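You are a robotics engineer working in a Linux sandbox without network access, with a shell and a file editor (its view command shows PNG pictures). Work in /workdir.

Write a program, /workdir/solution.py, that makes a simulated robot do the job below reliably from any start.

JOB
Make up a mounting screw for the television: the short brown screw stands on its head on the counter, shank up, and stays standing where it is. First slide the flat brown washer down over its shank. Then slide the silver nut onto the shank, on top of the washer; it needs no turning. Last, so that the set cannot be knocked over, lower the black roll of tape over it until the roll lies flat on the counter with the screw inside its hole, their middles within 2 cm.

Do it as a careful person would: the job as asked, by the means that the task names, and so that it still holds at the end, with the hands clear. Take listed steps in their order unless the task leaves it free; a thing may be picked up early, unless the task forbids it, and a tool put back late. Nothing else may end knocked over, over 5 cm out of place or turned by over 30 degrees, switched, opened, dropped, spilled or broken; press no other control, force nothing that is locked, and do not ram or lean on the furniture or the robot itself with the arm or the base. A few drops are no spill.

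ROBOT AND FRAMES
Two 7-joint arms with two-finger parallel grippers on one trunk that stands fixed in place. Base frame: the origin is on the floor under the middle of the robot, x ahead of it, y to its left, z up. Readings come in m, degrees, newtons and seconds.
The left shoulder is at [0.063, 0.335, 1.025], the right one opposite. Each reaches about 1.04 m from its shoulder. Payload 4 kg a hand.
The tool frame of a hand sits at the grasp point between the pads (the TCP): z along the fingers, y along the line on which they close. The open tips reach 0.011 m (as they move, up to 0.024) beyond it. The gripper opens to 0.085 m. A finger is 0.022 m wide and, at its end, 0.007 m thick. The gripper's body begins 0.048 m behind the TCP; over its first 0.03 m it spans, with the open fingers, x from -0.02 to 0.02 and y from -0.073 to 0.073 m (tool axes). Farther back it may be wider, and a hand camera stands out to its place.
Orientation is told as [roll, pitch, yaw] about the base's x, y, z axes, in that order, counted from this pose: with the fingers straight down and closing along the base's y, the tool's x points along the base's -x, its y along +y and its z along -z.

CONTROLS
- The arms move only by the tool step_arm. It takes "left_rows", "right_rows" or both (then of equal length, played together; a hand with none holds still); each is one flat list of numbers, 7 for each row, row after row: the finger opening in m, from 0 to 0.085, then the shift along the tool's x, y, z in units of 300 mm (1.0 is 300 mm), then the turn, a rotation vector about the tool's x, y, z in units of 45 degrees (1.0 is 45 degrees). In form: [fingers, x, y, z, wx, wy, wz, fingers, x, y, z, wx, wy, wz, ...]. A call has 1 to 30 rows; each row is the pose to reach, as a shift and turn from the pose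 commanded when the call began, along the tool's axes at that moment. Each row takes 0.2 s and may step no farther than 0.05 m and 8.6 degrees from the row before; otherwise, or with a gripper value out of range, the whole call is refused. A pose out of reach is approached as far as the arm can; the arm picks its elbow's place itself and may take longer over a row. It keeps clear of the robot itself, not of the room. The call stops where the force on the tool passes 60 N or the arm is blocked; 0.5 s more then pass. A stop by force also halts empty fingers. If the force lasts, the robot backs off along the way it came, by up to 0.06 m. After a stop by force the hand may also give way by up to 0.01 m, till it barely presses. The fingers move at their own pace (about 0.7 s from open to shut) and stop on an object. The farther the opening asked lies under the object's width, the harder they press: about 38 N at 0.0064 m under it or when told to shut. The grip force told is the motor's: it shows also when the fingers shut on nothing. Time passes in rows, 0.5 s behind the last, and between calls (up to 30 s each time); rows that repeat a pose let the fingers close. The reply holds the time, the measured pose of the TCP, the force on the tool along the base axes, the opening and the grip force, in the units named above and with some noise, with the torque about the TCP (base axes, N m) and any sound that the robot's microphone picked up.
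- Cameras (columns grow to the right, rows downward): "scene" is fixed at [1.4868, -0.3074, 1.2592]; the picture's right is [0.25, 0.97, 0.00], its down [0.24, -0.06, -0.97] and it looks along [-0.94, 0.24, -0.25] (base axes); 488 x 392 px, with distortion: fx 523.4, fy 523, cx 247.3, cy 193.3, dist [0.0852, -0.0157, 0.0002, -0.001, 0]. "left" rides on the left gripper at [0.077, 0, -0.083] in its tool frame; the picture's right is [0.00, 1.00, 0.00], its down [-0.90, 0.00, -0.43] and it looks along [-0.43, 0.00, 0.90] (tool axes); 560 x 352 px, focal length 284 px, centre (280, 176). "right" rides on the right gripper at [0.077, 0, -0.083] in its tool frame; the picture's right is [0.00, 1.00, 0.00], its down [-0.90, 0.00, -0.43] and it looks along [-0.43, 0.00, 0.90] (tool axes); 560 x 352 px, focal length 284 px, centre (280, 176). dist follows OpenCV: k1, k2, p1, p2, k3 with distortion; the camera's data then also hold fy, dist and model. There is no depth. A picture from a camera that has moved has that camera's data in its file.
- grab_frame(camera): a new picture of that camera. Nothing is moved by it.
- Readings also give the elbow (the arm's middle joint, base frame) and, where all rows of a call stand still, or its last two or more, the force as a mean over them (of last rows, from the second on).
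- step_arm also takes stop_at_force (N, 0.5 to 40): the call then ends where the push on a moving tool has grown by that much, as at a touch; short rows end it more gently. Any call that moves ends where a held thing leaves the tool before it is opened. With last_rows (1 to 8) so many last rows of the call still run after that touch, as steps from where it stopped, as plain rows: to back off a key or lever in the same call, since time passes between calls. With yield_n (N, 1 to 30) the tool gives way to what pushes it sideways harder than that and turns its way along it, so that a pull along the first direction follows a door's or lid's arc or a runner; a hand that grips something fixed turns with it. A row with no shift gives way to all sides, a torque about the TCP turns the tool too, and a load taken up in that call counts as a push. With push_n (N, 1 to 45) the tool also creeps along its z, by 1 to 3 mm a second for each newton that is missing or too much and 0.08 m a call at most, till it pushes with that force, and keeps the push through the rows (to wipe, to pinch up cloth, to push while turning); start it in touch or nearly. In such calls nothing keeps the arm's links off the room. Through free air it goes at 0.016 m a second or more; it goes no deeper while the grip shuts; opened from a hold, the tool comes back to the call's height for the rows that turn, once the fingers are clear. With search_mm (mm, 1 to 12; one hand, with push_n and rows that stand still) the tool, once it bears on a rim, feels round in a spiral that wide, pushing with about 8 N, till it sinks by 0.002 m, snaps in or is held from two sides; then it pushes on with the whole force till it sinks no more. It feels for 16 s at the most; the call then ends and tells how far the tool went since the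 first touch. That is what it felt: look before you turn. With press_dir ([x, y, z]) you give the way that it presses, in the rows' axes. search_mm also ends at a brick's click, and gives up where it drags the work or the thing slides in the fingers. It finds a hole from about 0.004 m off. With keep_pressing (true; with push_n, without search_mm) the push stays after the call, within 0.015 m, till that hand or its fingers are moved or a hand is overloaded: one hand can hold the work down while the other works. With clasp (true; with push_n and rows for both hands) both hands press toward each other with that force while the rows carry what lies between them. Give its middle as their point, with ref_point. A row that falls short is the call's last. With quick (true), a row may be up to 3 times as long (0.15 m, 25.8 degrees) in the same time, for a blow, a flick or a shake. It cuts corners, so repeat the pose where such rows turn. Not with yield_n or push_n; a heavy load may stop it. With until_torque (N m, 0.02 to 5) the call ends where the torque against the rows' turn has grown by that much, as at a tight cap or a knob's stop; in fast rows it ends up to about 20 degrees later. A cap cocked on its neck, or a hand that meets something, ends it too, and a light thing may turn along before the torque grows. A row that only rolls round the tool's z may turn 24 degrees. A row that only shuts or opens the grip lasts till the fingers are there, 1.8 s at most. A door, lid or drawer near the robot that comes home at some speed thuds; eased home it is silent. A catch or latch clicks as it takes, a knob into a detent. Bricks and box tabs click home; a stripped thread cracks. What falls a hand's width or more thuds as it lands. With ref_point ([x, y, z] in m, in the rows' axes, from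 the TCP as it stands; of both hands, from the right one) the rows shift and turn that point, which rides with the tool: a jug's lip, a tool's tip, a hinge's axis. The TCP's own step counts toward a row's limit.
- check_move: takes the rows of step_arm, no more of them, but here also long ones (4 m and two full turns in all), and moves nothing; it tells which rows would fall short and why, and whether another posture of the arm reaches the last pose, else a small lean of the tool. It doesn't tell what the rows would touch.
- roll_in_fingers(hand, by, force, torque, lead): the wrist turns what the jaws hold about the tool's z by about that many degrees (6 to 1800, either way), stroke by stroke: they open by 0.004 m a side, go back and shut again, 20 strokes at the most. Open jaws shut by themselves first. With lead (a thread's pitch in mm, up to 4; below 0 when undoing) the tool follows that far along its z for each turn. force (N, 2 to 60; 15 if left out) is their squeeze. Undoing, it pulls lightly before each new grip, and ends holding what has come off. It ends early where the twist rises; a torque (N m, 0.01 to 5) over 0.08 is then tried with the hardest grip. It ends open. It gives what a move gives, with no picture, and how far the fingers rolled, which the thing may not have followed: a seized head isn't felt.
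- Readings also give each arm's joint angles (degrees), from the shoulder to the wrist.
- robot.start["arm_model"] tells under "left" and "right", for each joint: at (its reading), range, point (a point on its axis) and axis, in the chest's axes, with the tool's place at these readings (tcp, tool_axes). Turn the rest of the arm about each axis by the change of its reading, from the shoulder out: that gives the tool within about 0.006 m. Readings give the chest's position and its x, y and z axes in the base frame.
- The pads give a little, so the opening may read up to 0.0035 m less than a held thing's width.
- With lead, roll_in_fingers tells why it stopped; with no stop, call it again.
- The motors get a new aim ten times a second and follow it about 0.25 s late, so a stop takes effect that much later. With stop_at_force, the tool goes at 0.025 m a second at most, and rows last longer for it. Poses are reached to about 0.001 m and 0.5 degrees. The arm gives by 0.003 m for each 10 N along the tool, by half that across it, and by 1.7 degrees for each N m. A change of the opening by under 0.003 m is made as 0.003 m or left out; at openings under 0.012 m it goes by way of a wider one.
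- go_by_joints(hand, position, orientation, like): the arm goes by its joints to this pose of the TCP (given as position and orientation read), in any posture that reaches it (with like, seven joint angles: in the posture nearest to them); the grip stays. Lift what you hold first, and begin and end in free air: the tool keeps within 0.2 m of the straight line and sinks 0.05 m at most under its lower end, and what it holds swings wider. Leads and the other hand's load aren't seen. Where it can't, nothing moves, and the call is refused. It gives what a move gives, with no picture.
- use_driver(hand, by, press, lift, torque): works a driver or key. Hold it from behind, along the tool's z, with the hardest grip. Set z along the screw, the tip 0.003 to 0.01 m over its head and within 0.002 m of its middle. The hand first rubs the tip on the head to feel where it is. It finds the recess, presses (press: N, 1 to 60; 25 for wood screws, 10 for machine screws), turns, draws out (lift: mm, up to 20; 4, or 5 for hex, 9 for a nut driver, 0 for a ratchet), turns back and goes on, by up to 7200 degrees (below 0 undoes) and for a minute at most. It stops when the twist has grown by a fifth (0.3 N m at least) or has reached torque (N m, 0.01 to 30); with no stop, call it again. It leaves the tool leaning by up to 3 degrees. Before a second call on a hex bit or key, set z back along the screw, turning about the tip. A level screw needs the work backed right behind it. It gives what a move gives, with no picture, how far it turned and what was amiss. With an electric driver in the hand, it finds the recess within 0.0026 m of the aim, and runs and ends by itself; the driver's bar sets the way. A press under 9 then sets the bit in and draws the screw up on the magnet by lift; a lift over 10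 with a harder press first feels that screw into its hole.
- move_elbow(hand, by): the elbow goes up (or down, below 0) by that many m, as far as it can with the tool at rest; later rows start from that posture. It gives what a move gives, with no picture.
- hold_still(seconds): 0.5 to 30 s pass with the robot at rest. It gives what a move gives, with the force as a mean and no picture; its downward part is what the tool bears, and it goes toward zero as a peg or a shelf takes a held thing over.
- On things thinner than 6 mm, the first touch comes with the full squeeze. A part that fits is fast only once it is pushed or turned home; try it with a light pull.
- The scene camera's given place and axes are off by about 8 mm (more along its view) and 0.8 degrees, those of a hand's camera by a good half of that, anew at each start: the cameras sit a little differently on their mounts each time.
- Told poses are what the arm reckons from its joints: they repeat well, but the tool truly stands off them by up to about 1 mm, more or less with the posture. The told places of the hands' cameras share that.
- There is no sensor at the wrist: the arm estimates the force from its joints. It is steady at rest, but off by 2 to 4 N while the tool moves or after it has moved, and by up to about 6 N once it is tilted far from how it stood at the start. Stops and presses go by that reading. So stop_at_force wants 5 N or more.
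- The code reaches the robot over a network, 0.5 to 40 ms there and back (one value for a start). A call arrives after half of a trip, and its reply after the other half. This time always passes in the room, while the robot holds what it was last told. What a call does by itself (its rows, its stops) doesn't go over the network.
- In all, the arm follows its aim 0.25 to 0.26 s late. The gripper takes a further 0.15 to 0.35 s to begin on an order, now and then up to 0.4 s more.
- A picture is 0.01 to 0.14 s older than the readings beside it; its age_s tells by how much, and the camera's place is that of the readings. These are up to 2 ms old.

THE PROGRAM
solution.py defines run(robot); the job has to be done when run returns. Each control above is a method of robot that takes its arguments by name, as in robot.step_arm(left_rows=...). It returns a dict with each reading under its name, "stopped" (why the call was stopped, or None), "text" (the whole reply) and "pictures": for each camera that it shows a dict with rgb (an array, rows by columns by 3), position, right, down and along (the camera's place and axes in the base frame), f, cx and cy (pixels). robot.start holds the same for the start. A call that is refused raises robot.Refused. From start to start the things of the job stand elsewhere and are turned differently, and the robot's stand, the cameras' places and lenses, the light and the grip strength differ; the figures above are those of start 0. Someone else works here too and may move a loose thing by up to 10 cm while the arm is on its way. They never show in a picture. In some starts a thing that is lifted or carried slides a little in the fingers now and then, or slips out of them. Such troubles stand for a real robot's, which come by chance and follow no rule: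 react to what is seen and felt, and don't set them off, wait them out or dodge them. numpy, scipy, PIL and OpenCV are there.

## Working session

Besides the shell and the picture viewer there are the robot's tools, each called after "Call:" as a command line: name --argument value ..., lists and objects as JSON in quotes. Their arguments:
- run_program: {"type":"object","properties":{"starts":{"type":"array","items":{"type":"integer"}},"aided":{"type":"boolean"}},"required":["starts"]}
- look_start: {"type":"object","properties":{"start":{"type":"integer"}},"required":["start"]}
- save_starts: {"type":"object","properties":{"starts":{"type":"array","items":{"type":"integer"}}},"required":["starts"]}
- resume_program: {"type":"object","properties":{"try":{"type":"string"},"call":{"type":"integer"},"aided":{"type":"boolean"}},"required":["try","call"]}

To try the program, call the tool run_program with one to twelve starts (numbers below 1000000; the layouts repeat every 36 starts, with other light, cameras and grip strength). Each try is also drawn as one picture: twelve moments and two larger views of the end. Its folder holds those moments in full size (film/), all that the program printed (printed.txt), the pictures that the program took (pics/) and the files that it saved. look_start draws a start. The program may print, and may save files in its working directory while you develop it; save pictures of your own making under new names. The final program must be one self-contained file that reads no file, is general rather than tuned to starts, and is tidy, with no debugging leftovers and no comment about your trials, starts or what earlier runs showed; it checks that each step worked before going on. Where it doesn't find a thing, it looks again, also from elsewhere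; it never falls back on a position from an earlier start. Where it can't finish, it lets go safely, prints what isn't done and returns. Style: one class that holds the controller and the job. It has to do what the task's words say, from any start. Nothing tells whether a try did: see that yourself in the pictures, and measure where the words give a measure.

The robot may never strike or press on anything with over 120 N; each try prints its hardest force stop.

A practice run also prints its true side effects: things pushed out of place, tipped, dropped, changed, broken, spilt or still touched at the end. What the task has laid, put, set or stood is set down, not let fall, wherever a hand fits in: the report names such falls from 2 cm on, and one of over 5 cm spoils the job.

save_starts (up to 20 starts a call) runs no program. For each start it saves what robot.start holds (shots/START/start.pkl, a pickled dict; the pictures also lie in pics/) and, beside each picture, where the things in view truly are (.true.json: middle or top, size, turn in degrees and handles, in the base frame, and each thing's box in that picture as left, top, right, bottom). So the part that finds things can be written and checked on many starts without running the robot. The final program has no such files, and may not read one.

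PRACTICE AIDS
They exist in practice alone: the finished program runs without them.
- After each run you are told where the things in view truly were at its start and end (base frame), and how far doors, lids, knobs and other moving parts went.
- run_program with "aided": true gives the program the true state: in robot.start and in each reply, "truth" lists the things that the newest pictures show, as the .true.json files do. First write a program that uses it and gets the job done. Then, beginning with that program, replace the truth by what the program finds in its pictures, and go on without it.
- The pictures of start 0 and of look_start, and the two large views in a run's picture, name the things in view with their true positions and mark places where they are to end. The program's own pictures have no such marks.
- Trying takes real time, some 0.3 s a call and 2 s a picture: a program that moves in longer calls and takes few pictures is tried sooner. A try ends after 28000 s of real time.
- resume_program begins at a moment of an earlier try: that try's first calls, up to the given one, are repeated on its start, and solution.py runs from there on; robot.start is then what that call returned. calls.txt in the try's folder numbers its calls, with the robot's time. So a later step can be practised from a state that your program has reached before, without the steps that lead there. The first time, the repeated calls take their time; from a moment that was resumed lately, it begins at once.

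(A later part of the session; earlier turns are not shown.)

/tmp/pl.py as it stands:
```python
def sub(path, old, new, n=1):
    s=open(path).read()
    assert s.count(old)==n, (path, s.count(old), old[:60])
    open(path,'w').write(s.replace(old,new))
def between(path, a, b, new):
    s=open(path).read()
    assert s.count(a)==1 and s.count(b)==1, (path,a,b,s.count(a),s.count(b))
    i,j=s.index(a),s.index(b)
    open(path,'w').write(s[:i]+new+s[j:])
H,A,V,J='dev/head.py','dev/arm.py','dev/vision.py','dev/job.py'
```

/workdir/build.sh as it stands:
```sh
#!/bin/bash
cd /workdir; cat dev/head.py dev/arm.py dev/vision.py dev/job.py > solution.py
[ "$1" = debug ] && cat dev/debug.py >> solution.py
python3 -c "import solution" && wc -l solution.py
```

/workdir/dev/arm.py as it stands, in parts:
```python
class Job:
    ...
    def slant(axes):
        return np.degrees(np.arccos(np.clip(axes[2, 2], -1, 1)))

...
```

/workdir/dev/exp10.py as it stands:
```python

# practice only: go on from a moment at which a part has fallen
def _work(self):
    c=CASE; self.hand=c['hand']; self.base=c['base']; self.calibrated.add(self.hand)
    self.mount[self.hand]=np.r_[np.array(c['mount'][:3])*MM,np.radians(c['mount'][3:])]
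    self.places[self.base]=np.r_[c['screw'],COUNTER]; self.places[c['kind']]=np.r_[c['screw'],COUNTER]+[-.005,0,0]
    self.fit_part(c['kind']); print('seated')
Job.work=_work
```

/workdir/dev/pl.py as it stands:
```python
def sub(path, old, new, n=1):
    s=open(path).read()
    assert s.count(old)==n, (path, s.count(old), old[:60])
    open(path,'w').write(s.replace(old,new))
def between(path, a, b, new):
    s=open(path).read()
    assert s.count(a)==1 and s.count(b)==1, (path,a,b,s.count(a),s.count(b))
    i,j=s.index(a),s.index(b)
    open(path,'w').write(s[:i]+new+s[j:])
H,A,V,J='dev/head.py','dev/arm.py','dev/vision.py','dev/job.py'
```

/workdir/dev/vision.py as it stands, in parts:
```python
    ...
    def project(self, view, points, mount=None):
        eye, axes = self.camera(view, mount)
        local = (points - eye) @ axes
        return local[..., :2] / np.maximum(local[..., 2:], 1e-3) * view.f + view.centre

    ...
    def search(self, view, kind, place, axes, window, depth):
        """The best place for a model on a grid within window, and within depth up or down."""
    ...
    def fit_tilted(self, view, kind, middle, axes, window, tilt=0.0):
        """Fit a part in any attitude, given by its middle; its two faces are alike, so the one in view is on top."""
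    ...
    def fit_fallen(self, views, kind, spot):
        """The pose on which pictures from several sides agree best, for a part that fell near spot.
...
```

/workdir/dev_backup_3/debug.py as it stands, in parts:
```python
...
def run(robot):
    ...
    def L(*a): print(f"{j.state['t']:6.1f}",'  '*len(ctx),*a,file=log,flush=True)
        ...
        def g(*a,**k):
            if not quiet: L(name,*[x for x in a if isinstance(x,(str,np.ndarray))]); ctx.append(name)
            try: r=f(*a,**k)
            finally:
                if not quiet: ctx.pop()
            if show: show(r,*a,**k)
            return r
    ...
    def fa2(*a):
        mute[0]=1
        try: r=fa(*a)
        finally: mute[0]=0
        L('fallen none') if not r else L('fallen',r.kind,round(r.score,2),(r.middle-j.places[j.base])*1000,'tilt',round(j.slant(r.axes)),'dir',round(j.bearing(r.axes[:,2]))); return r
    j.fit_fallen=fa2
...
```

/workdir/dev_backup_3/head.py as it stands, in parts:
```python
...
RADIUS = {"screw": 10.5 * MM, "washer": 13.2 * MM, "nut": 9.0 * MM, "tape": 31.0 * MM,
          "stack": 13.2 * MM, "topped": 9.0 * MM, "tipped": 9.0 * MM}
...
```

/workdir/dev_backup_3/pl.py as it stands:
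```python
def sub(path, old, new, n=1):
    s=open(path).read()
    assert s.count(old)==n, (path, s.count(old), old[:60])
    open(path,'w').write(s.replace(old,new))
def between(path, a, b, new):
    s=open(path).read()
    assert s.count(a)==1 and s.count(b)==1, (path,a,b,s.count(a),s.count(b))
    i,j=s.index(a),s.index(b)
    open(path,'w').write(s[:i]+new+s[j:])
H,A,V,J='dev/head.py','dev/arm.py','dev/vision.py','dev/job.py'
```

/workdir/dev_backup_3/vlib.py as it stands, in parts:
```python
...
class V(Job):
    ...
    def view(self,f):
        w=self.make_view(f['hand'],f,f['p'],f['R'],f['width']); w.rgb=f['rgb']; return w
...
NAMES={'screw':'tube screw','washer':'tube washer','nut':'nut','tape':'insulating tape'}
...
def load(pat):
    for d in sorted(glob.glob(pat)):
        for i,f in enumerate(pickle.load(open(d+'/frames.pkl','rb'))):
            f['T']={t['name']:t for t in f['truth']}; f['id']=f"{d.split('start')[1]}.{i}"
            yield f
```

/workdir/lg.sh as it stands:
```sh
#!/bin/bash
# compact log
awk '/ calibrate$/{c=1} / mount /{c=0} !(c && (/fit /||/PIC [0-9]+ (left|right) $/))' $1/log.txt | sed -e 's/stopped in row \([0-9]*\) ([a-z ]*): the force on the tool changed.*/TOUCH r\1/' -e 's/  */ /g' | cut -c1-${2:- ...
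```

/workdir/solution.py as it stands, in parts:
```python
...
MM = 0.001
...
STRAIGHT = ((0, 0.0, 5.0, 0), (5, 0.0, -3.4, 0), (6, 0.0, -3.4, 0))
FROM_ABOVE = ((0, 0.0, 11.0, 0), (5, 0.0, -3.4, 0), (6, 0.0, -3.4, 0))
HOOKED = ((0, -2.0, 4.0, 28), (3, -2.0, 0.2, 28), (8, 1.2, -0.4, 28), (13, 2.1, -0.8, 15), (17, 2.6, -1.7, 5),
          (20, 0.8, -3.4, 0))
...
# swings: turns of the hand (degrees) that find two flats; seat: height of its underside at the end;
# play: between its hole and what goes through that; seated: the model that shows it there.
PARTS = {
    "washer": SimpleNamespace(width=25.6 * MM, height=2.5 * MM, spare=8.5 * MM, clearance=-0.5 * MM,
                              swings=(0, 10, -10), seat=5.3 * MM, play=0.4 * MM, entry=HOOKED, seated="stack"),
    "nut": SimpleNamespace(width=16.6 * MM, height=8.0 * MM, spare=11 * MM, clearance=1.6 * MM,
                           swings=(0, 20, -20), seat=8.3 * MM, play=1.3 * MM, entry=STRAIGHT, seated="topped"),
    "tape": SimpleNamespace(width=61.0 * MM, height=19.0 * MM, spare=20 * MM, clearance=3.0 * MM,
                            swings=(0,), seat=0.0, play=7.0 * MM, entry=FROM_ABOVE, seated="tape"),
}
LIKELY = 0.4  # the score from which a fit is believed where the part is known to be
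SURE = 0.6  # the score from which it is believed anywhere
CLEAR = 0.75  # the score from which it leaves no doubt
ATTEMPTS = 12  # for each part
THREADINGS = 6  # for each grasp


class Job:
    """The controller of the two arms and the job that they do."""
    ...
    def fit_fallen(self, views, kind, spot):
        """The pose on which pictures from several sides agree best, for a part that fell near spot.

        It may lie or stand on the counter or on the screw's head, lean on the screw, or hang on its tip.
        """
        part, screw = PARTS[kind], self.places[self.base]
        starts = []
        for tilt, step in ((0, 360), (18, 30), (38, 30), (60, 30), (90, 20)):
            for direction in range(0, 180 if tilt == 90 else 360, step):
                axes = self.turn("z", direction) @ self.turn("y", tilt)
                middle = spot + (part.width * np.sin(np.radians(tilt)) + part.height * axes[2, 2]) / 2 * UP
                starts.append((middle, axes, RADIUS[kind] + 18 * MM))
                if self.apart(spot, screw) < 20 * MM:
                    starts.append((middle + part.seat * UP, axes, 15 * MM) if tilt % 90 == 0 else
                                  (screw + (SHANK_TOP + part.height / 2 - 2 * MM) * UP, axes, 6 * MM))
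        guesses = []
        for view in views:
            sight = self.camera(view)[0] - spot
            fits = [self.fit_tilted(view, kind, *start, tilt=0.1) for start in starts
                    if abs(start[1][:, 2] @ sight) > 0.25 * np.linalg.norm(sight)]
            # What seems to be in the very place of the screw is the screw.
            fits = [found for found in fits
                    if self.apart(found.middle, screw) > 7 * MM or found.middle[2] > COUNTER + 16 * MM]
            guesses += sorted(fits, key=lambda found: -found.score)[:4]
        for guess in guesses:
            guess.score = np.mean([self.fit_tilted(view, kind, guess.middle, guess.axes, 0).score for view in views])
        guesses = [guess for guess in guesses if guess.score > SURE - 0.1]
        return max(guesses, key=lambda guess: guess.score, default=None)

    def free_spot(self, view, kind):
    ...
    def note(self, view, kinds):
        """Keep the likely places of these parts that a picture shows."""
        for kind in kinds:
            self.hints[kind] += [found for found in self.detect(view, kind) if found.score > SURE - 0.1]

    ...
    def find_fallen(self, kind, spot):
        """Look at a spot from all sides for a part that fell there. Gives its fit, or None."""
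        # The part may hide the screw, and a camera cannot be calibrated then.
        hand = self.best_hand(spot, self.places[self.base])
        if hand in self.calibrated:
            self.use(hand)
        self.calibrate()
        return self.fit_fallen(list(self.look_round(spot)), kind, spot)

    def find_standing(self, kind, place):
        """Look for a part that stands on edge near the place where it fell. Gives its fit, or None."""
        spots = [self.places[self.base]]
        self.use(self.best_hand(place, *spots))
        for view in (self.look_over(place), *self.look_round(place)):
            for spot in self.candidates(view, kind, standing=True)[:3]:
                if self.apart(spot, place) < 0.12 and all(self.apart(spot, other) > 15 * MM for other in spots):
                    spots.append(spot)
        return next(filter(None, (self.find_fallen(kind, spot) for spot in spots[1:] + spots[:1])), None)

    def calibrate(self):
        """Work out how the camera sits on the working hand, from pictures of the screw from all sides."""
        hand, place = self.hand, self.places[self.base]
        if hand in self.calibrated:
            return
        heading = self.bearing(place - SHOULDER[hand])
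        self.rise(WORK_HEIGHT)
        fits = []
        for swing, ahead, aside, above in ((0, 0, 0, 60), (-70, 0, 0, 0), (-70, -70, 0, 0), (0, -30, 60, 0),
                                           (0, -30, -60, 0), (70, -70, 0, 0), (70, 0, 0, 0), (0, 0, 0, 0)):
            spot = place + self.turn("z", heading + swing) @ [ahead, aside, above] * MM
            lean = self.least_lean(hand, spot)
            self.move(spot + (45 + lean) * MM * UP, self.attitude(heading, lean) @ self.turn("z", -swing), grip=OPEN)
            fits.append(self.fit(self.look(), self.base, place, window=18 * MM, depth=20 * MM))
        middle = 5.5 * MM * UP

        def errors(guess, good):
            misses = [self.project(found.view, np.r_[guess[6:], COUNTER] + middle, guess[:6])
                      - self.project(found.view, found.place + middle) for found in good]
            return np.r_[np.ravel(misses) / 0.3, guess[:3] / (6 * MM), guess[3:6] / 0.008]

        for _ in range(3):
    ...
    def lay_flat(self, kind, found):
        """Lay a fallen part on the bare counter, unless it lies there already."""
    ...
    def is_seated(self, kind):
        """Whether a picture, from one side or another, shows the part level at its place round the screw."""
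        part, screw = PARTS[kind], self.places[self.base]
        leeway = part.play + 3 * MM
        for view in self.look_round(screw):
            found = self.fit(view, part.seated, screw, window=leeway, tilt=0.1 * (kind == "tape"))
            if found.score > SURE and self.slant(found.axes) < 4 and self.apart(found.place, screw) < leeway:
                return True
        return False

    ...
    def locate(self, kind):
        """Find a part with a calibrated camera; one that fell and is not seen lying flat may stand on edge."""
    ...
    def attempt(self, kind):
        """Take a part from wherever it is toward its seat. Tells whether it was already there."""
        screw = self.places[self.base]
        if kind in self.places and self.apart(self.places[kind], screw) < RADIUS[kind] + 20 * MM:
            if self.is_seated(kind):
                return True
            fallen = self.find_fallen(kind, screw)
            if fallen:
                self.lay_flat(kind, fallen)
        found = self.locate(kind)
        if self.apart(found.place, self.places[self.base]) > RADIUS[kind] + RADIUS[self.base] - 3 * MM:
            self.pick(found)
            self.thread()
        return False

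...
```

Call:
run_program --starts '[145,149,150,153,161,162,166,168]' --aided true

```text
start 145: the program ran to its end; ended at 708 s after 494 calls; force stops 0; side effects: none; picture: runs/036_start145/film.png
truly, at the start (base frame, m): tube washer middle [0.457, -0.006, 0.901], turned 59.0 degrees; tube screw middle [0.451, 0.166, 0.911], turned -90.0 degrees; nut middle [0.596, 0.047, 0.904], turned 19.0 degrees; insulating tape middle [0.651, -0.06, 0.909], turned 27.0 degrees; counter front strip top [0.51, 0.025, 0.9], turned -90.0 degrees
truly, at the end (base frame, m): tube washer middle [0.453, 0.164, 0.908], turned -131.0 degrees; tube screw middle [0.453, 0.164, 0.911], turned -90.0 degrees; nut middle [0.454, 0.164, 0.913], turned 97.0 degrees; insulating tape middle [0.457, 0.167, 0.909], turned 52.0 degrees; counter front strip top [0.51, 0.025, 0.9], turned -90.0 degrees
DROP washer 0.95 -> [-23.  15.   1.] 180 screw tilt 0
washer: dropped
DROP washer 0.72 -> [-30.  13.   1.] 0 screw tilt 0
washer: dropped
DROP washer 0.29 -> [-16.   1.   6.] 160 screw tilt 0
washer: dropped
DROP nut 0.49 -> [-17.   5.   9.] 49 screw tilt 0
nut: dropped
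DROP nut 0.27 -> [-17.  17.   8.] 90 screw tilt 0
nut: dropped
DROP nut 0.6 -> [-29.  10.   4.] 0 screw tilt 0
nut: dropped
DROP tape 0.75 -> [3. 3. 9.] 0 screw tilt 0
tape: dropped
Done: washer and nut are on the screw, and the tape lies round it.

start 149: the program ran to its end; ended at 301 s after 213 calls; force stops 0; side effects: none; picture: runs/036_start149/film.png
truly, at the start (base frame, m): tube washer middle [0.525, 0.129, 0.901], turned 63.0 degrees; tube screw middle [0.415, -0.045, 0.911], turned -90.0 degrees; nut middle [0.42, -0.305, 0.904], turned -41.0 degrees; insulating tape middle [0.672, -0.377, 0.909], turned -7.0 degrees; counter front strip top [0.46, -0.025, 0.9], turned -90.0 degrees; cross-head screwdriver middle [0.826, 0.23, 0.913], turned 16.0 degrees; lid middle [0.54, -0.655, 1.11], turned -90.0 degrees; flat screwdriver middle [0.777, 0.337, 0.912], turned 32.0 degrees
truly, at the end (base frame, m): tube washer middle [0.409, -0.039, 0.912], turned 22.0 degrees; tube screw middle [0.415, -0.045, 0.911], turned -90.0 degrees; nut middle [0.42, -0.305, 0.904], turned -41.0 degrees; insulating tape middle [0.672, -0.377, 0.909], turned -7.0 degrees; counter front strip top [0.46, -0.025, 0.9], turned -90.0 degrees; lid middle [0.54, -0.655, 1.11], turned -90.0 degrees; enamel mug middle [0.42, -0.655, 0.94], turned 180.0 degrees; water bottle middle [0.54, -0.655, 1.006], turned -90.0 degrees; kettle lid middle [0.428, -0.805, 1.037], turned 180.0 degrees
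DROP washer 1.12 -> [-13.  20.   1.] 180 screw tilt 0
washer: dropped
DROP washer 0.58 -> [-5.  6. 12.] 115 screw tilt 0
washer: dropped
Not done: nut, tape not in place; the stack is nowhere to be seen

start 150: the program ran to its end; ended at 605 s after 440 calls; force stops 0; side effects: nut tipped; picture: runs/036_start150/film.png
truly, at the start (base frame, m): tube washer middle [0.596, 0.294, 0.901], turned -129.0 degrees; tube screw middle [0.421, 0.176, 0.911], turned -90.0 degrees; nut middle [0.398, -0.343, 0.904], turned 74.0 degrees; insulating tape middle [0.872, -0.122, 0.909], turned -163.0 degrees; counter front strip top [0.51, 0.025, 0.9], turned -90.0 degrees
truly, at the end (base frame, m): tube washer middle [0.424, 0.177, 0.908], turned -97.0 degrees; tube screw middle [0.424, 0.177, 0.911], turned -89.0 degrees; nut middle [0.424, 0.177, 0.913], turned 117.0 degrees; insulating tape middle [0.427, 0.177, 0.909], turned -142.0 degrees; counter front strip top [0.51, 0.025, 0.9], turned -90.0 degrees; water bottle middle [0.59, -0.605, 1.006], turned -90.0 degrees
washer: it slipped out of the fingers
DROP washer 1.04 -> [-23.  16.   1.] 180 screw tilt 0
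washer: dropped
DROP washer 0.81 -> [-17.   8.  13.] 90 screw tilt 0
washer: dropped
DROP washer 1.23 -> [-0. -0. 22.] 31 screw tilt 0
washer: dropped
washer: it slipped out of the fingers
washer: it slipped out of the fingers
nut: it slipped out of the fingers
DROP nut 0.93 -> [ 0.  0. 13.] 180 screw tilt 0
nut: dropped
DROP tape 0.67 -> [5. 1. 9.] 0 screw tilt 0
tape: dropped
Done: washer and nut are on the screw, and the tape lies round it.

start 153: the program ran to its end; ended at 694 s after 439 calls; force stops 0; side effects: nut tipped; picture: runs/036_start153/film.png
truly, at the start (base frame, m): tube washer middle [0.45, 0.367, 0.901], turned -155.0 degrees; tube screw middle [0.505, 0.119, 0.911], turned -90.0 degrees; nut middle [0.431, -0.017, 0.904], turned -151.0 degrees; insulating tape middle [0.843, -0.217, 0.909], turned -2.0 degrees; counter front strip top [0.51, 0.075, 0.9], turned -90.0 degrees
truly, at the end (base frame, m): tube washer middle [0.506, 0.118, 0.908], turned 80.0 degrees; tube screw middle [0.506, 0.118, 0.911], turned -89.0 degrees; nut middle [0.494, 0.13, 0.909], turned -134.0 degrees; insulating tape middle [0.843, -0.217, 0.909], turned -2.0 degrees; counter front strip top [0.51, 0.075, 0.9], turned -90.0 degrees; enamel mug middle [0.47, -0.555, 0.94], turned 180.0 degrees; lid middle [0.59, -0.555, 1.11], turned -90.0 degrees; kettle lid middle [0.478, -0.705, 1.037], turned 180.0 degrees; water bottle middle [0.59, -0.555, 1.006], turned -90.0 degrees; stove kettle middle [0.495, -0.705, 1.012], turned 180.0 degrees
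washer: it slipped out of the fingers
washer: it slipped out of the fingers
DROP washer 1.07 -> [-15.  28.   1.] 180 screw tilt 0
washer: dropped
DROP washer 0.32 -> [-33.  10.   1.] 180 screw tilt 0
washer: dropped
DROP washer 1.24 -> [-20.  -1.   5.] 17 screw tilt 0
washer: dropped
DROP nut 0.39 -> [-12.  12.   9.] 55 screw tilt 0
nut: dropped
Not done: nut, tape not in place; the nut is nowhere to be seen

start 161: the program ran to its end; ended at 363 s after 214 calls; force stops 0; side effects: none; picture: runs/036_start161/film.png
truly, at the start (base frame, m): tube washer middle [0.572, -0.096, 0.901], turned -87.0 degrees; tube screw middle [0.516, -0.208, 0.911], turned -90.0 degrees; nut middle [0.429, -0.173, 0.904], turned -116.0 degrees; insulating tape middle [0.869, -0.272, 0.909], turned 97.0 degrees; counter front strip top [0.56, 0.025, 0.9], turned -90.0 degrees; lid middle [0.64, -0.605, 1.11], turned -90.0 degrees; enamel mug middle [0.52, -0.605, 0.94], turned 180.0 degrees; water bottle middle [0.64, -0.605, 1.006], turned -90.0 degrees; kettle lid middle [0.528, -0.755, 1.037], turned 180.0 degrees; stove kettle middle [0.545, -0.755, 1.012], turned 180.0 degrees; steel parts dish middle [0.8, -0.55, 0.921], turned -90.0 degrees
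truly, at the end (base frame, m): tube washer middle [0.511, -0.209, 0.919], turned -83.0 degrees; tube screw middle [0.516, -0.208, 0.911], turned -90.0 degrees; nut middle [0.429, -0.173, 0.904], turned -116.0 degrees; insulating tape middle [0.869, -0.272, 0.909], turned 97.0 degrees; counter front strip top [0.56, 0.025, 0.9], turned -90.0 degrees; enamel mug middle [0.52, -0.605, 0.94], turned 180.0 degrees; lid middle [0.64, -0.605, 1.11], turned -90.0 degrees; kettle lid middle [0.528, -0.755, 1.037], turned 180.0 degrees
DROP washer 0.53 -> [-5. -1. 19.] 77 screw tilt 0
washer: dropped
Not done: washer, nut, tape not in place; the washer is nowhere to be seen

start 162: the program ran to its end; ended at 474 s after 346 calls; force stops 0; side effects: nut tipped; insulating tape was let fall 3 cm into its place; picture: runs/036_start162/film.png
truly, at the start (base frame, m): tube washer middle [0.633, 0.027, 0.901], turned -155.0 degrees; tube screw middle [0.569, -0.259, 0.911], turned -90.0 degrees; nut middle [0.605, -0.361, 0.904], turned -4.0 degrees; insulating tape middle [0.817, -0.308, 0.909], turned -79.0 degrees; counter front strip top [0.51, -0.025, 0.9], turned -90.0 degrees; enamel mug middle [0.47, -0.655, 0.94], turned 180.0 degrees
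truly, at the end (base frame, m): nut middle [0.572, -0.259, 0.913], turned 129.0 degrees; insulating tape middle [0.572, -0.259, 0.909], turned -72.0 degrees; counter front strip top [0.51, -0.025, 0.9], turned -90.0 degrees
DROP washer 0.77 -> [-35.  -6.   1.] 180 screw tilt 0
washer: dropped
DROP washer 0.44 -> [-25.  -4.   1.] 180 screw tilt 0
washer: dropped
DROP washer 1.01 -> [-28. -10.   1.] 0 screw tilt 0
washer: dropped
DROP nut 0.38 -> [-44.  -9.   4.] 180 screw tilt 0
nut: dropped
DROP nut 0.95 -> [-2.  1. 13.] 180 screw tilt 0
nut: dropped
DROP tape 0.86 -> [2. 1. 9.] 0 screw tilt 0
tape: dropped
Done: washer and nut are on the screw, and the tape lies round it.

start 166: the program ran to its end; ended at 872 s after 615 calls; force stops 0; side effects: insulating tape was let fall 3 cm into its place; picture: runs/036_start166/film.png
truly, at the start (base frame, m): tube washer middle [0.496, -0.082, 0.901], turned -82.0 degrees; tube screw middle [0.614, -0.185, 0.911], turned -90.0 degrees; nut middle [0.671, -0.195, 0.904], turned -39.0 degrees; insulating tape middle [0.783, -0.177, 0.909], turned -162.0 degrees; counter front strip top [0.56, 0.025, 0.9], turned -90.0 degrees; lid middle [0.64, -0.605, 1.11], turned -90.0 degrees; enamel mug middle [0.52, -0.605, 0.94], turned -180.0 degrees; water bottle middle [0.64, -0.605, 1.006], turned -90.0 degrees; stove kettle middle [0.545, -0.755, 1.012], turned 180.0 degrees
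truly, at the end (base frame, m): nut middle [0.618, -0.184, 0.913], turned -164.0 degrees; insulating tape middle [0.616, -0.186, 0.909], turned -159.0 degrees; counter front strip top [0.56, 0.025, 0.9], turned -90.0 degrees; enamel mug middle [0.52, -0.605, 0.94], turned -180.0 degrees; lid middle [0.64, -0.605, 1.11], turned -90.0 degrees
DROP washer 0.81 -> [-34.  -0.   1.] 180 screw tilt 0
washer: dropped
DROP washer 0.97 -> [-17.   7.   5.] 18 screw tilt 0
washer: dropped
DROP washer 0.26 -> [-22.  -9.   1.] 0 screw tilt 0
washer: dropped
DROP nut 0.78 -> [-19. -40.   8.] 90 screw tilt 0
nut: dropped
nut: it had to be laid flat
DROP nut 0.47 -> [-19.   1.   8.] 42 screw tilt 0
nut: dropped
DROP nut 0.34 -> [-15.  -8.   9.] 54 screw tilt 0
nut: dropped
DROP tape 0.7 -> [-15.  -4.  20.] 22 screw tilt 0
tape: dropped
DROP tape 0.98 -> [-1. -2.  9.] 0 screw tilt 0
tape: dropped
Done: washer and nut are on the screw, and the tape lies round it.

start 168: the program ran to its end; ended at 948 s after 637 calls; force stops 0; side effects: none; picture: runs/036_start168/film.png
truly, at the start (base frame, m): tube washer middle [0.541, 0.166, 0.901], turned -33.0 degrees; tube screw middle [0.417, 0.138, 0.911], turned -90.0 degrees; nut middle [0.449, -0.388, 0.904], turned -146.0 degrees; insulating tape middle [0.757, -0.234, 0.909], turned -83.0 degrees; counter front strip top [0.51, -0.025, 0.9], turned -90.0 degrees
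truly, at the end (base frame, m): tube washer middle [0.419, 0.138, 0.908], turned 135.0 degrees; tube screw middle [0.419, 0.137, 0.911], turned -89.0 degrees; nut middle [0.419, 0.138, 0.913], turned -28.0 degrees; insulating tape middle [0.419, 0.137, 0.909], turned -119.0 degrees; counter front strip top [0.51, -0.025, 0.9], turned -90.0 degrees
DROP washer 0.36 -> [-17.  12.   5.] 16 screw tilt 0
washer: dropped
DROP washer 1.06 -> [-1. -0. 22.] 31 screw tilt 0
washer: dropped
DROP washer 0.61 -> [-12.   8.  13.] 90 screw tilt 0
washer: dropped
DROP nut 0.26 -> [ 12. -30.   4.] 180 screw tilt 0
nut: dropped
DROP nut 0.56 -> [-17.   4.   9.] 130 screw tilt 0
nut: dropped
DROP nut 0.42 -> [-19.  18.   8.] 90 screw tilt 0
nut: dropped
DROP tape 0.26 -> [-23. -26.  18.] 18 screw tilt 0
tape: dropped
DROP tape 0.48 -> [-12.   2.  20.] 21 screw tilt 0
tape: dropped
Done: washer and nut are on the screw, and the tape lies round it.
```

```bash
cd /workdir && for s in "149 washer 0.58" "153 nut 0.39" "161 washer 0.53"; do set -- $s; echo "== $s"; ./lg.sh runs/036_start$1 150 | grep -v "hints\|look_over\|park" | grep -A34 "DROP $2 $3" | cut -c1-110 | grep -v "release\|put_back"; done; cat dev/t_fallen.py dev/seat_scores.py
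```

```text
== 149 washer 0.58
 181.2 *** DROP washer 0.58 -> [-5. 6. 12.] 115 screw tilt 0
 181.2 *** washer: dropped
 182.8 is_seated washer
 184.6 PIC 30 left 
 184.6 fit stack [411.66 -46.66 900. ] 0.31
 189.3 PIC 31 left 
 192.8 fit stack [411.34 -43.09 900. ] 0.61
 192.8 seated True
 192.8 locate nut
 192.8 find nut
 196.2 inspect nut [ 0.42 -0.3 0.9 ]
 200.1 PIC 32 right 
 200.1 fit nut [ 421.34 -308.59 906.07] 0.85
 200.1 calibrate
 224.4 find stack
 243.6 inspect stack [ 0.41 -0.04 0.9 ]
 296.6 *** Not done: nut, tape not in place; the stack is nowhere to be seen
== 153 nut 0.39
 401.0 *** DROP nut 0.39 -> [-12. 12. 9.] 55 screw tilt 0
 401.0 *** nut: dropped
 402.6 is_seated nut
 404.3 PIC 69 left 
 404.3 fit topped [507.87 115.14 900. ] 0.34
 408.9 PIC 70 left 
 412.5 fit topped [510.07 118.98 900. ] 0.22
 417.1 PIC 71 left 
 420.6 fit topped [507.29 120.56 900. ] 0.4
 420.6 seated False
 420.6 find_fallen nut [0.51 0.12 0.9 ]
 420.6 calibrate
 420.6 mount [-1.84 2.19 2.1 ] [-0.17 0.35 0.05] [506.03 118.04 900. ]
 422.4 PIC 72 left 
 427.0 PIC 73 left 
 435.4 PIC 74 left 
 438.9 fallen none
 438.9 locate nut
 438.9 find nut
 452.1 PIC 75 left 
 454.5 PIC 76 left 
 458.4 PIC 77 left 
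 462.2 PIC 78 left 
 469.9 PIC 79 right 
 476.9 PIC 80 left 
 480.4 PIC 81 left 
 488.3 PIC 82 right 
 493.1 PIC 83 right 
 497.1 PIC 84 right 
 500.0 PIC 85 right 
 504.8 PIC 86 right 
 508.3 PIC 87 right 
 508.3 find_standing nut [0.49 0.12 0.9 ]
== 161 washer 0.53
 90.1 *** DROP washer 0.53 -> [-5. -1. 19.] 77 screw tilt 0
 90.1 *** washer: dropped
 91.7 is_seated washer
 93.4 PIC 16 right 
 93.4 fit stack [ 514.12 -207.12 900. ] 0.36
 98.0 PIC 17 right 
 101.5 fit stack [ 518.48 -207.08 900. ] 0.4
 106.0 PIC 18 right 
 109.6 fit stack [ 519.13 -205.96 900. ] 0.39
 109.6 seated False
 109.6 find_fallen washer [ 0.52 -0.21 0.9 ]
 109.6 calibrate
 109.6 mount [5.37 2.32 7.44] [0.36 0.11 0.08] [ 516.31 -207.75 900. ]
 111.3 PIC 19 right 
 115.9 PIC 20 right 
 124.0 PIC 21 right 
 127.5 fallen none
 127.5 locate washer
 127.5 find washer
 137.5 PIC 22 right 
 139.8 PIC 23 right 
 142.8 PIC 24 right 
 146.5 PIC 25 right 
 146.5 inspect washer [ 0.36 -0.26 0.9 ]
 149.7 PIC 26 right 
 149.7 fit washer [ 363.11 -263.54 900.08] 0.2
 153.1 PIC 27 right 
 156.7 PIC 28 right 
 161.2 PIC 29 right 
 164.6 PIC 30 right 
 168.4 PIC 31 right 
 176.3 PIC 32 left 
 179.7 PIC 33 left 
exec(open('/workdir/dev/vlib.py').read())
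import re,os
from multiprocessing import Pool
def case(a):
    d,ids,kind,screw,base,t=a
    F=pickle.load(open(d+'/frames.pkl','rb')); v=V(); fs=[F[i] for i in ids]
    v.mount[fs[0]['hand']]=fs[0]['mount']; v.base=base; v.places={base:screw}
    views=[v.view(f) for f in fs]; t0=time.time()
    r=v.fit_fallen(views,kind,screw); c=np.array(t['centre'])
    tl=v.slant(r.axes); tl=min(tl,180-tl)
    sc=[round(v.fit_tilted(w,kind,r.middle,r.axes,0).score,2) for w in views]
    return f"{d[5:]:12} {ids[0]:3} {kind:6} true {((c-screw)*1000).round()} {min(t['tilt'],180-t['tilt']):3} | err {((r.middle-c)*1000).round()} tilt {tl:.0f} dir {v.bearing(r.axes[:,2]):.0f} {r.kind} {r.score:.2f} {sc} {time.time()-t0:.0f}s"
cases=[]
for pat in sys.argv[1:]:
  for d in sorted(glob.glob(pat)):
    F=pickle.load(open(d+'/frames.pkl','rb')); L=open(d+'/log.txt').read().split('\n')
    kind=None; ids=[]
    for l in L:
        m=re.search(r' is_seated (\w+)',l)
        if m: kind=m[1]; ids=[]
        m=re.search(r' PIC (\d+)',l)
        if m: ids.append(int(m[1]))
        if 'seated False' in l and len(ids)==3:
            fs=[F[i] for i in ids]
            T={t['name']:t for f in fs for t in f['truth']}
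            # the place looked at: where the tool's z meets the counter
            f=fs[0]; screw=f['p']+f['R'][:,2]*(.9-f['p'][2])/f['R'][2,2]
            t=T.get(NAMES[kind])
            if t and np.linalg.norm((t['centre']-screw)[:2])<RADIUS[kind]+.03 or '-a' in os.environ.get('O',''): cases.append((d,list(ids),kind,screw,'screw' if kind=='washer' else 'stack',t))
if os.environ.get('K'): cases=[c for c in cases if c[2]==os.environ['K']]
with Pool(2) as p:
    for r in p.imap(case,cases): print(r,flush=True)
import glob,re,sys,collections
S=collections.defaultdict(list)
for pat in sys.argv[1:]:
  for d in sorted(glob.glob(pat)):
    cur=None; tape=False
    for l in open(d+'/log.txt'):
        m=re.search(r' is_seated (\w+)',l)
        if m: cur=m[1]; sc=[]; tape|=cur=='tape'
        m=re.search(r' fit (\w+) .* ([\d.]+)$',l)
        if m and cur: sc.append(float(m[2]))
        m=re.search(r' seated (\w+)',l)
        if m: S[cur+('+tape' if tape and cur=='nut' else ''),m[1]].append((max(sc),len(sc),d[5:].replace('_start','.'))); cur=None
for k,v in sorted(S.items()):
    v.sort(reverse=k[1]=='False'); print(k,len(v),' '.join(f'{a}/{n}@{d}' for a,n,d in v[:8]))
```

```bash
cd /workdir && python3 dev/seat_scores.py 'runs/02[1-9]_*' 'runs/03*_*' 2>&1 | cut -c1-260; cat > /tmp/v3.py <<'EOF'
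exec(open('/workdir/dev/vlib.py').read())
v=V(); rows=[]
for d,ids in (('runs/036_start149',(29,30,31)),('runs/036_start153',(72,73,74)),('runs/036_start161',(19,20,21))):
    F=list(load(d)); row=[]
    for i in ids:
        f=F[i]; v.mount[f['hand']]=f['mount']; w=v.view(f)
        T={k:t for g in F[:i+1] for k,t in g['T'].items()}
        u,vv=v.project(w,np.array(T['tube screw']['centre'])); r,s=50,4
        M=np.array([[s,0,-(u-r)*s],[0,s,-(vv-r)*s]],float)
        row.append(cv2.warpAffine(cv2.cvtColor(f['rgb'],cv2.COLOR_RGB2BGR),M,(2*r*s,int(1.6*r*s)),flags=cv2.INTER_CUBIC))
    rows.append(np.hstack(row))
cv2.imwrite('view/a.png',np.vstack(rows))
EOF
python3 /tmp/v3.py
```

```text
Traceback (most recent call last):
  File "/workdir/dev/seat_scores.py", line 6, in <module>
    for l in open(d+'/log.txt'):
             ~~~~^^^^^^^^^^^^^^
FileNotFoundError: [Errno 2] No such file or directory: 'runs/027_start110/log.txt'
```

View /workdir/view/a.png

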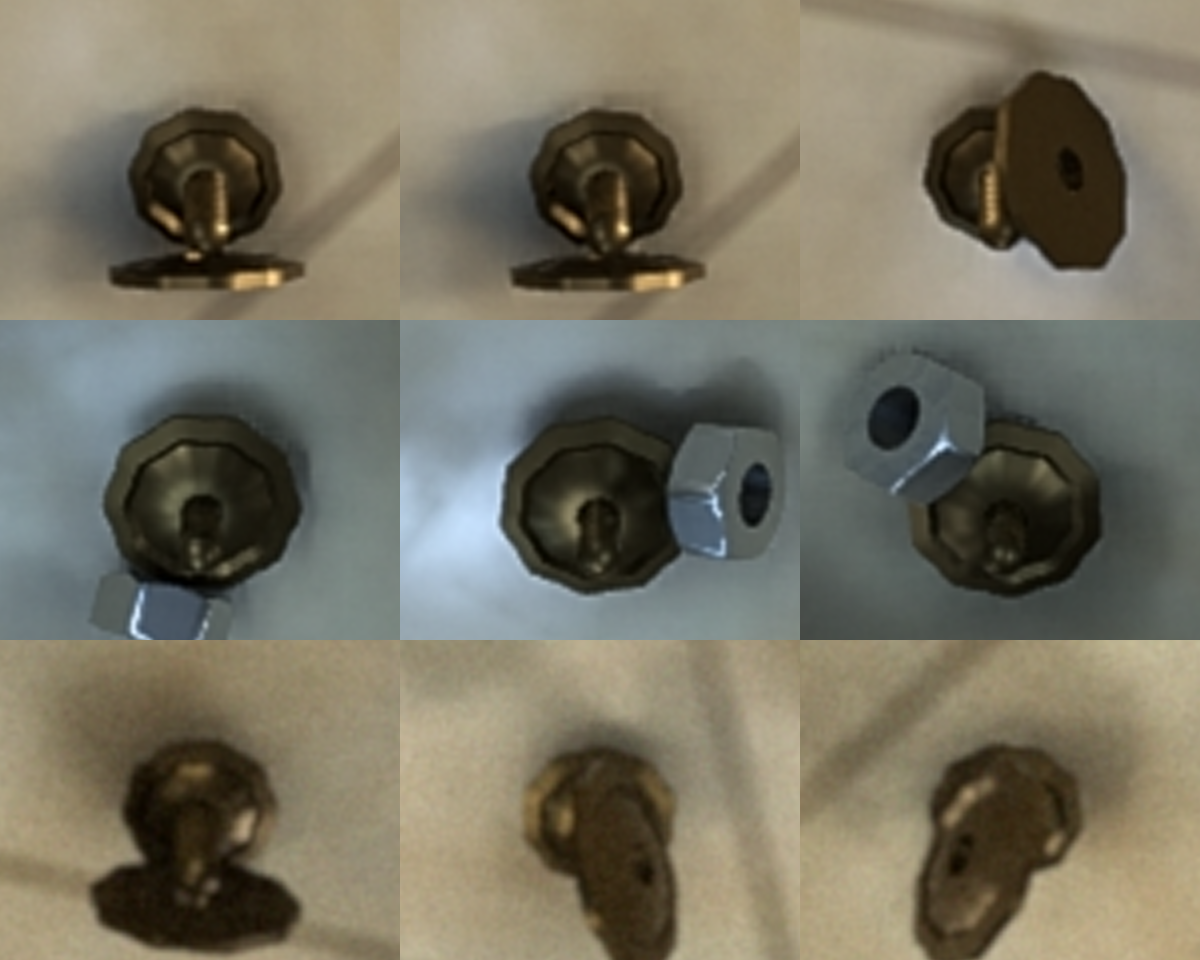

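```bash
cd /workdir && sed -i "s|    cur=None; tape=False|    cur=None; tape=False\n    if not os.path.exists(d+'/log.txt'): continue|; s|^import glob,re,sys,collections|import glob,re,sys,collections,os|" dev/seat_scores.py && python3 dev/seat_scores.py 'runs/02[1-9]_*' 'runs/03*_*' 2>&1 | cut -c1-260; nproc; cat > dev/t_fallen2.py <<'EOF'
exec(open('/workdir/dev/vlib.py').read())
import re,os
from multiprocessing import Pool
SURE=0.1
def case(a):
    d,ids,kind,screw,base,t=a
    F=pickle.load(open(d+'/frames.pkl','rb')); v=V(); fs=[F[i] for i in ids]
    v.mount[fs[0]['hand']]=fs[0]['mount']; v.base=base; v.places={base:screw}
    views=[v.view(f) for f in fs]; t0=time.time()
    r=v.fit_fallen(views,kind,screw); c=np.array(t['centre'])
    tl=v.slant(r.axes); tl=min(tl,180-tl); e=np.linalg.norm(r.middle-c)*1000; tt=min(t['tilt'],180-t['tilt'])
    near=np.linalg.norm((c-screw)[:2])<RADIUS[kind]+.02
    sc=[round(v.fit_tilted(w,kind,r.middle,r.axes,0).score,2) for w in views]
    return f"{'ok ' if e<4 and abs(tl-tt)<15 else 'BAD' if near else 'far'} {kind:6} {r.score:.2f} {d[5:]:12} {ids[0]:3} true {((c-screw)*1000).round()} {tt:3} | err {e:.0f} tilt {tl:.0f} {r.kind} {sc} {time.time()-t0:.0f}s"
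cases=[]
for pat in sys.argv[1:]:
  for d in sorted(glob.glob(pat)):
    if not os.path.exists(d+'/frames.pkl'): continue
    F=pickle.load(open(d+'/frames.pkl','rb')); L=open(d+'/log.txt').read().split('\n')
    kind=None; ids=[]; seen=set()
    for l in L:
        m=re.search(r' is_seated (\w+)',l)
        if m: kind=m[1]; ids=[]
        m=re.search(r' PIC (\d+)',l)
        if m: ids.append(int(m[1]))
        if 'seated False' in l and len(ids)==3:
            fs=[F[i] for i in ids]
            if not fs[0]['mount'].any(): continue
            T={t['name']:t for f in F[:ids[-1]+1] for t in f['truth']}
            f=fs[0]; screw=f['p']+f['R'][:,2]*(.9-f['p'][2])/f['R'][2,2]
            t=T.get(NAMES[kind]); key=(kind,*t['centre'])
            if key not in seen: cases.append((d,list(ids),kind,screw,'screw' if kind=='washer' else 'stack',t)); seen.add(key)
if os.environ.get('K'): cases=[c for c in cases if c[2] in os.environ['K']]
with Pool(os.cpu_count()) as p:
    for r in sorted(p.map(case,cases,1)): print(r,flush=True)
EOF
time OMP_NUM_THREADS=1 K=washer,nut python3 dev/t_fallen2.py 'runs/02[589]_*' 'runs/03[0236]_*' > /tmp/fallen_a.txt; grep -v '^ok' /tmp/fallen_a.txt | cut -c1-130; grep '^ok  nut' /tmp/fallen_a.txt | head -8 | cut -c1-130;  grep '^ok  washer' /tmp/fallen_a.txt | head -5 | cut -c1-130; wc -l /tmp/fallen_a.txt
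```

```text
('nut', 'False') 63 0.49/3@025.2 0.47/3@025.3 0.46/3@036.162 0.46/3@032.138 0.45/3@036.166 0.45/3@021.11 0.44/3@025.14 0.44/3@021.11
('nut', 'True') 75 0.66/1@026.104 0.66/1@026.111 0.66/1@032.141 0.67/1@031.126 0.67/1@031.131 0.68/1@030.122 0.68/1@031.133 0.69/1@024.13
('nut+tape', 'True') 74 0.61/1@032.141 0.63/1@036.168 0.64/1@030.115 0.65/1@029.108 0.66/1@026.107 0.66/1@029.16 0.66/1@031.126 0.66/1@031.133
('tape', 'False') 12 0.47/3@025.14 0.41/3@025.7 0.4/3@032.141 0.28/3@036.168 0.25/3@036.166 0.14/3@032.141 0.11/3@036.168 0.09/3@030.120
('tape', 'True') 74 0.62/1@036.145 0.63/1@032.140 0.63/1@033.157 0.67/1@021.1 0.67/1@026.108 0.72/1@032.142 0.75/1@032.139 0.83/1@030.113
('washer', 'False') 121 0.72/3@029.16 0.69/3@021.3 0.59/3@021.3 0.58/3@022.11 0.56/3@028.101 0.55/3@028.101 0.53/3@036.168 0.53/3@033.174
('washer', 'True') 89 0.61/2@036.149 0.76/1@032.142 0.8/1@032.140 0.85/1@023.2 0.85/1@032.139 0.85/1@036.168 0.86/1@021.0 0.86/1@023.11
2
BAD washer 0.37 036_start161  16 true [-5. -1. 19.]  77 | err 2 tilt 32 washer [0.68, 0.24, 0.19] 8s
far nut    0.26 032_start139  71 true [-36. -53.   4.]   0 | err 68 tilt 58 nut [0.45, 0.11, 0.24] 9s
far nut    0.26 032_start140  87 true [-44.  21.   4.]   0 | err 53 tilt 61 nut [0.15, 0.17, 0.46] 9s
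far nut    0.26 033_start157  71 true [-55. -14.   4.]   0 | err 54 tilt 61 nut [0.1, 0.24, 0.45] 9s
far nut    0.30 032_start140  60 true [-29. -30.   4.]   0 | err 8 tilt 60 nut [0.19, 0.27, 0.44] 9s
far nut    0.31 025_start14   57 true [-35. -30.   8.]  90 | err 53 tilt 36 nut [0.19, 0.26, 0.48] 10s
far nut    0.31 032_start137  70 true [-24. -33.   4.]   0 | err 7 tilt 35 nut [0.46, 0.22, 0.24] 9s
far nut    0.31 032_start139  98 true [-64.  15.   4.]   0 | err 73 tilt 38 nut [0.21, 0.21, 0.52] 10s
far nut    0.31 032_start141 113 true [-45. -13.   4.]   0 | err 41 tilt 90 tipped [0.21, 0.46, 0.25] 10s
far nut    0.32 032_start142  63 true [-58.  21.   4.]   0 | err 65 tilt 39 nut [0.25, 0.15, 0.57] 10s
far nut    0.34 032_start138 154 true [-59.  18.   4.]   0 | err 69 tilt 42 nut [0.19, 0.26, 0.57] 10s
far nut    0.36 025_start3    21 true [-43.  -1.   4.]   0 | err 49 tilt 41 nut [0.32, 0.51, 0.27] 8s
far nut    0.36 033_start174  85 true [-42.   9.   8.]  90 | err 50 tilt 40 nut [0.29, 0.31, 0.47] 9s
far nut    0.36 036_start162  62 true [-44. -10.   4.]   0 | err 50 tilt 44 nut [0.18, 0.24, 0.67] 8s
far nut    0.39 025_start7    36 true [-48. -17.   4.]   0 | err 58 tilt 40 nut [0.28, 0.37, 0.51] 8s
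far nut    0.40 036_start166  63 true [-19. -40.   8.]  90 | err 37 tilt 57 nut [0.32, 0.33, 0.54] 9s
far nut    0.46 025_start2    35 true [-40.  18.   4.]   0 | err 51 tilt 64 nut [0.26, 0.6, 0.52] 9s
far nut    0.50 033_start164  84 true [-39.  24.   8.]  90 | err 53 tilt 62 nut [0.37, 0.61, 0.51] 9s
far washer 0.30 036_start150  13 true [30. 42.  1.]   0 | err 21 tilt 88 washer [0.16, 0.38, 0.34] 7s
far washer 0.31 028_start13   13 true [ 10. -60.   1.]   0 | err 69 tilt 60 washer [0.19, 0.29, 0.44] 7s
far washer 0.32 032_start137  43 true [-38.  12.   1.]   0 | err 15 tilt 85 washer [0.47, 0.22, 0.27] 8s
far washer 0.32 033_start157  29 true [-38.  14.   1.]   0 | err 14 tilt 90 washer [0.45, 0.26, 0.26] 8s
far washer 0.33 028_start103  13 true [ 34. -54.   1.]   0 | err 69 tilt 59 washer [0.17, 0.35, 0.46] 7s
far washer 0.33 033_start157  44 true [-34.   4.   1.]   0 | err 5 tilt 15 washer [0.54, 0.22, 0.23] 8s
far washer 0.35 033_start164  16 true [-36.  11.   1.]   0 | err 6 tilt 16 washer [0.57, 0.29, 0.2] 8s
far washer 0.35 033_start174  39 true [-36. -18.   1.]   0 | err 14 tilt 87 washer [0.57, 0.25, 0.23] 8s
far washer 0.36 032_start140  28 true [-35.   9.   1.]   0 | err 6 tilt 16 washer [0.56, 0.18, 0.35] 8s
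far washer 0.41 036_start162  18 true [-35.  -6.   1.]   0 | err 6 tilt 15 washer [0.63, 0.2, 0.4] 7s
far washer 0.45 036_start166  18 true [-34.  -1.   1.]   0 | err 5 tilt 14 washer [0.62, 0.44, 0.31] 8s
far washer 0.48 032_start141  33 true [-34.  12.   1.]   0 | err 5 tilt 5 washer [0.87, 0.31, 0.25] 9s
far washer 0.55 036_start153  37 true [-33.  10.   1.]   0 | err 5 tilt 9 washer [0.58, 0.48, 0.58] 9s
ok  nut    0.43 036_start153  69 true [-12.  12.   9.]  55 | err 1 tilt 54 nut [0.36, 0.33, 0.6] 9s
ok  nut    0.53 032_start141  79 true [-11. -13.   9.]  52 | err 1 tilt 54 nut [0.32, 0.78, 0.49] 10s
ok  nut    0.54 032_start137 128 true [-16.   4.  10.]  50 | err 1 tilt 52 nut [0.34, 0.66, 0.64] 10s
ok  nut    0.59 025_start14   43 true [-18.  -9.   8.]  44 | err 1 tilt 40 nut [0.48, 0.57, 0.72] 10s
ok  nut    0.59 036_start145  62 true [-17.   5.   9.]  49 | err 2 tilt 46 nut [0.34, 0.75, 0.69] 10s
ok  nut    0.62 025_start17   31 true [-9.  0. 18.]  90 | err 2 tilt 90 tipped [0.54, 0.55, 0.76] 9s
ok  nut    0.63 025_start2    21 true [-25.   4.   8.]  90 | err 1 tilt 90 tipped [0.76, 0.56, 0.58] 9s
ok  nut    0.63 032_start139  84 true [-17.   6.   9.]  52 | err 1 tilt 52 nut [0.4, 0.69, 0.81] 10s
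ok  washer 0.61 032_start138 107 true [-2.  0. 22.]  26 | err 2 tilt 20 washer [0.41, 0.68, 0.73] 8s
ok  washer 0.63 032_start140  41 true [-10.   5.  12.]  60 | err 1 tilt 60 washer [0.7, 0.64, 0.54] 8s
ok  washer 0.65 032_start139  43 true [-1. -1. 22.]  29 | err 2 tilt 23 washer [0.6, 0.81, 0.53] 9s
ok  washer 0.66 028_start0    13 true [-4. -9. 12.]  62 | err 1 tilt 62 washer [0.5, 0.83, 0.65] 7s
ok  washer 0.67 033_start138  40 true [-2.  0. 21.]  23 | err 1 tilt 21 washer [0.57, 0.72, 0.73] 7s
104 /tmp/fallen_a.txt
real	7m32.261s
user	13m57.829s
sys	0m40.486s
```

```bash
cd /workdir && cat > /tmp/p10.py <<'EOF'
exec(open('/workdir/dev/pl.py').read())
sub(V,'''(60, 30), (90, 20)):''','''(60, 30), (76, 30), (90, 20)):''')
sub(V,'''15 * MM) if tilt % 90 == 0 else''','''15 * MM) if tilt == 0 or tilt > 70 else''')
sub(V,'''        guesses = [guess for guess in guesses if guess.score > SURE - 0.1]
        return max(guesses, key=lambda guess: guess.score, default=None)
''','''        return max(guesses, key=lambda guess: guess.score, default=SimpleNamespace(score=0.0))
''')
sub(J,'''        """Look at a spot from all sides for a part that fell there. Gives its fit, or None."""''','''        """Look at a spot from all sides for a part that fell there. Gives the best fit, however poor."""''')
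sub(J,'''        return next(filter(None, (self.find_fallen(kind, spot) for spot in spots[1:] + spots[:1])), None)
''','''        fits = []
        for spot in spots[1:] + spots[:1]:
            fits.append(self.find_fallen(kind, spot))
            if fits[-1].score > FAIR:
                break
        return max((found for found in fits if found.score > LIKELY), key=lambda found: found.score, default=None)
''')
sub(J,'''            if fallen:
                self.lay_flat(kind, fallen)
        found = self.locate(kind)''','''            if fallen.score > FAIR:
                self.lay_flat(kind, fallen)
        found = self.locate(kind)''')
sub(J,'found.score > SURE - 0.1]','found.score > FAIR]')
sub(J,'''            if found.score > SURE and self.slant(found.axes) < 4 and''','''            if found.score > part.proof and self.slant(found.axes) < 4 and''')
sub(H,'''# play: between its hole and what goes through that; seated: the model that shows it there.''','''# play: between its hole and what goes through that; seated: the model that shows it there, from a score of proof.''')
between(H,'PARTS = {','ATTEMPTS = 12','''PARTS = {
    "washer": SimpleNamespace(
        width=25.6 * MM, height=2.5 * MM, spare=8.5 * MM, clearance=-0.5 * MM, swings=(0, 10, -10),
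        seat=5.3 * MM, play=0.4 * MM, entry=HOOKED, seated="stack", proof=0.7),
    "nut": SimpleNamespace(
        width=16.6 * MM, height=8.0 * MM, spare=11 * MM, clearance=1.6 * MM, swings=(0, 20, -20),
        seat=8.3 * MM, play=1.3 * MM, entry=STRAIGHT, seated="topped", proof=0.56),
    "tape": SimpleNamespace(
        width=61.0 * MM, height=19.0 * MM, spare=20 * MM, clearance=3.0 * MM, swings=(0,),
        seat=0.0, play=7.0 * MM, entry=FROM_ABOVE, seated="tape", proof=0.58),
}
LIKELY = 0.4  # the score from which a fit is believed where the part is known to be
FAIR = 0.5  # the score from which it is followed up
SURE = 0.6  # the score from which it is believed anywhere
CLEAR = 0.75  # the score from which it leaves no doubt
''')
sub('dev/debug.py',"L('fallen none') if not r else","L('fallen none') if not r.score else")
EOF
python3 /tmp/p10.py; ./build.sh;  awk 'length>120{print FILENAME": "FNR": "length}' solution.py; OMP_NUM_THREADS=1 K=washer,nut python3 dev/t_fallen2.py 'runs/036_start1[456][139]' 'runs/029_start16' 'runs/036_start168' | cut -c1-130
```

```text
936 solution.py
far washer 0.55 036_start153  37 true [-33.  10.   1.]   0 | err 5 tilt 9 washer [0.58, 0.48, 0.58] 10s
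ok  nut    0.43 036_start153  69 true [-12.  12.   9.]  55 | err 1 tilt 54 nut [0.36, 0.33, 0.6] 11s
ok  nut    0.64 036_start168  86 true [-17.   4.   9.]  50 | err 1 tilt 43 nut [0.41, 0.8, 0.72] 12s
ok  nut    0.65 036_start168 100 true [-20.  17.   8.]  90 | err 1 tilt 90 tipped [0.82, 0.58, 0.56] 12s
ok  nut    0.84 036_start168  73 true [ 13. -30.   4.]   0 | err 2 tilt 2 nut [0.96, 0.78, 0.79] 15s
ok  washer 0.66 036_start161  16 true [-5. -1. 19.]  77 | err 1 tilt 76 washer [0.74, 0.68, 0.56] 11s
ok  washer 0.69 029_start16   14 true [-7.  6. 12.]  64 | err 1 tilt 64 washer [0.48, 0.75, 0.85] 10s
ok  washer 0.72 036_start168  45 true [-12.   8.  13.]  90 | err 1 tilt 90 washer [0.7, 0.83, 0.63] 11s
ok  washer 0.74 036_start168  31 true [-1. -0. 22.]  31 | err 2 tilt 32 washer [0.73, 0.81, 0.68] 11s
ok  washer 0.82 036_start153  50 true [-20.  -0.   5.]  17 | err 1 tilt 17 washer [0.82, 0.75, 0.89] 10s
ok  washer 0.89 036_start168  16 true [-17.  12.   5.]  16 | err 1 tilt 16 washer [0.96, 0.82, 0.89] 11s
ok  washer 0.92 036_start149  17 true [-13.  20.   1.]   0 | err 2 tilt 1 washer [0.85, 0.94, 0.98] 10s
ok  washer 0.97 036_start153  24 true [-15.  28.   1.]   0 | err 1 tilt 1 washer [0.95, 0.97, 0.99] 10s
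```

```bash
cd /workdir && grep " 402\.[56]" runs/036_start153/calls.txt; grep " 91\.[678]" runs/036_start161/calls.txt; grep " 182\.[789]" runs/036_start149/calls.txt; grep mount runs/036_start149/log.txt | head -2; ./build.sh debug; cat dev/exp10.py >> solution.py; echo "CASE=dict(hand='right',base='screw',kind='washer',mount=[5.37,2.32,7.44,.36,.11,.08],screw=[.51631,-.20775])" >> solution.py; python3 -c "import solution"
```

```text
293 402.6 s step_arm
67 91.7 s step_arm
125 182.8 s step_arm
  67.7    mount [-3.05 -0.63  0.5 ] [0.38 0.41 0.18] [414.14 -44.95 900.  ]
 123.8    mount [-3.05 -0.63  0.5 ] [0.38 0.41 0.18] [414.02 -45.02 900.  ]
1006 solution.py
```

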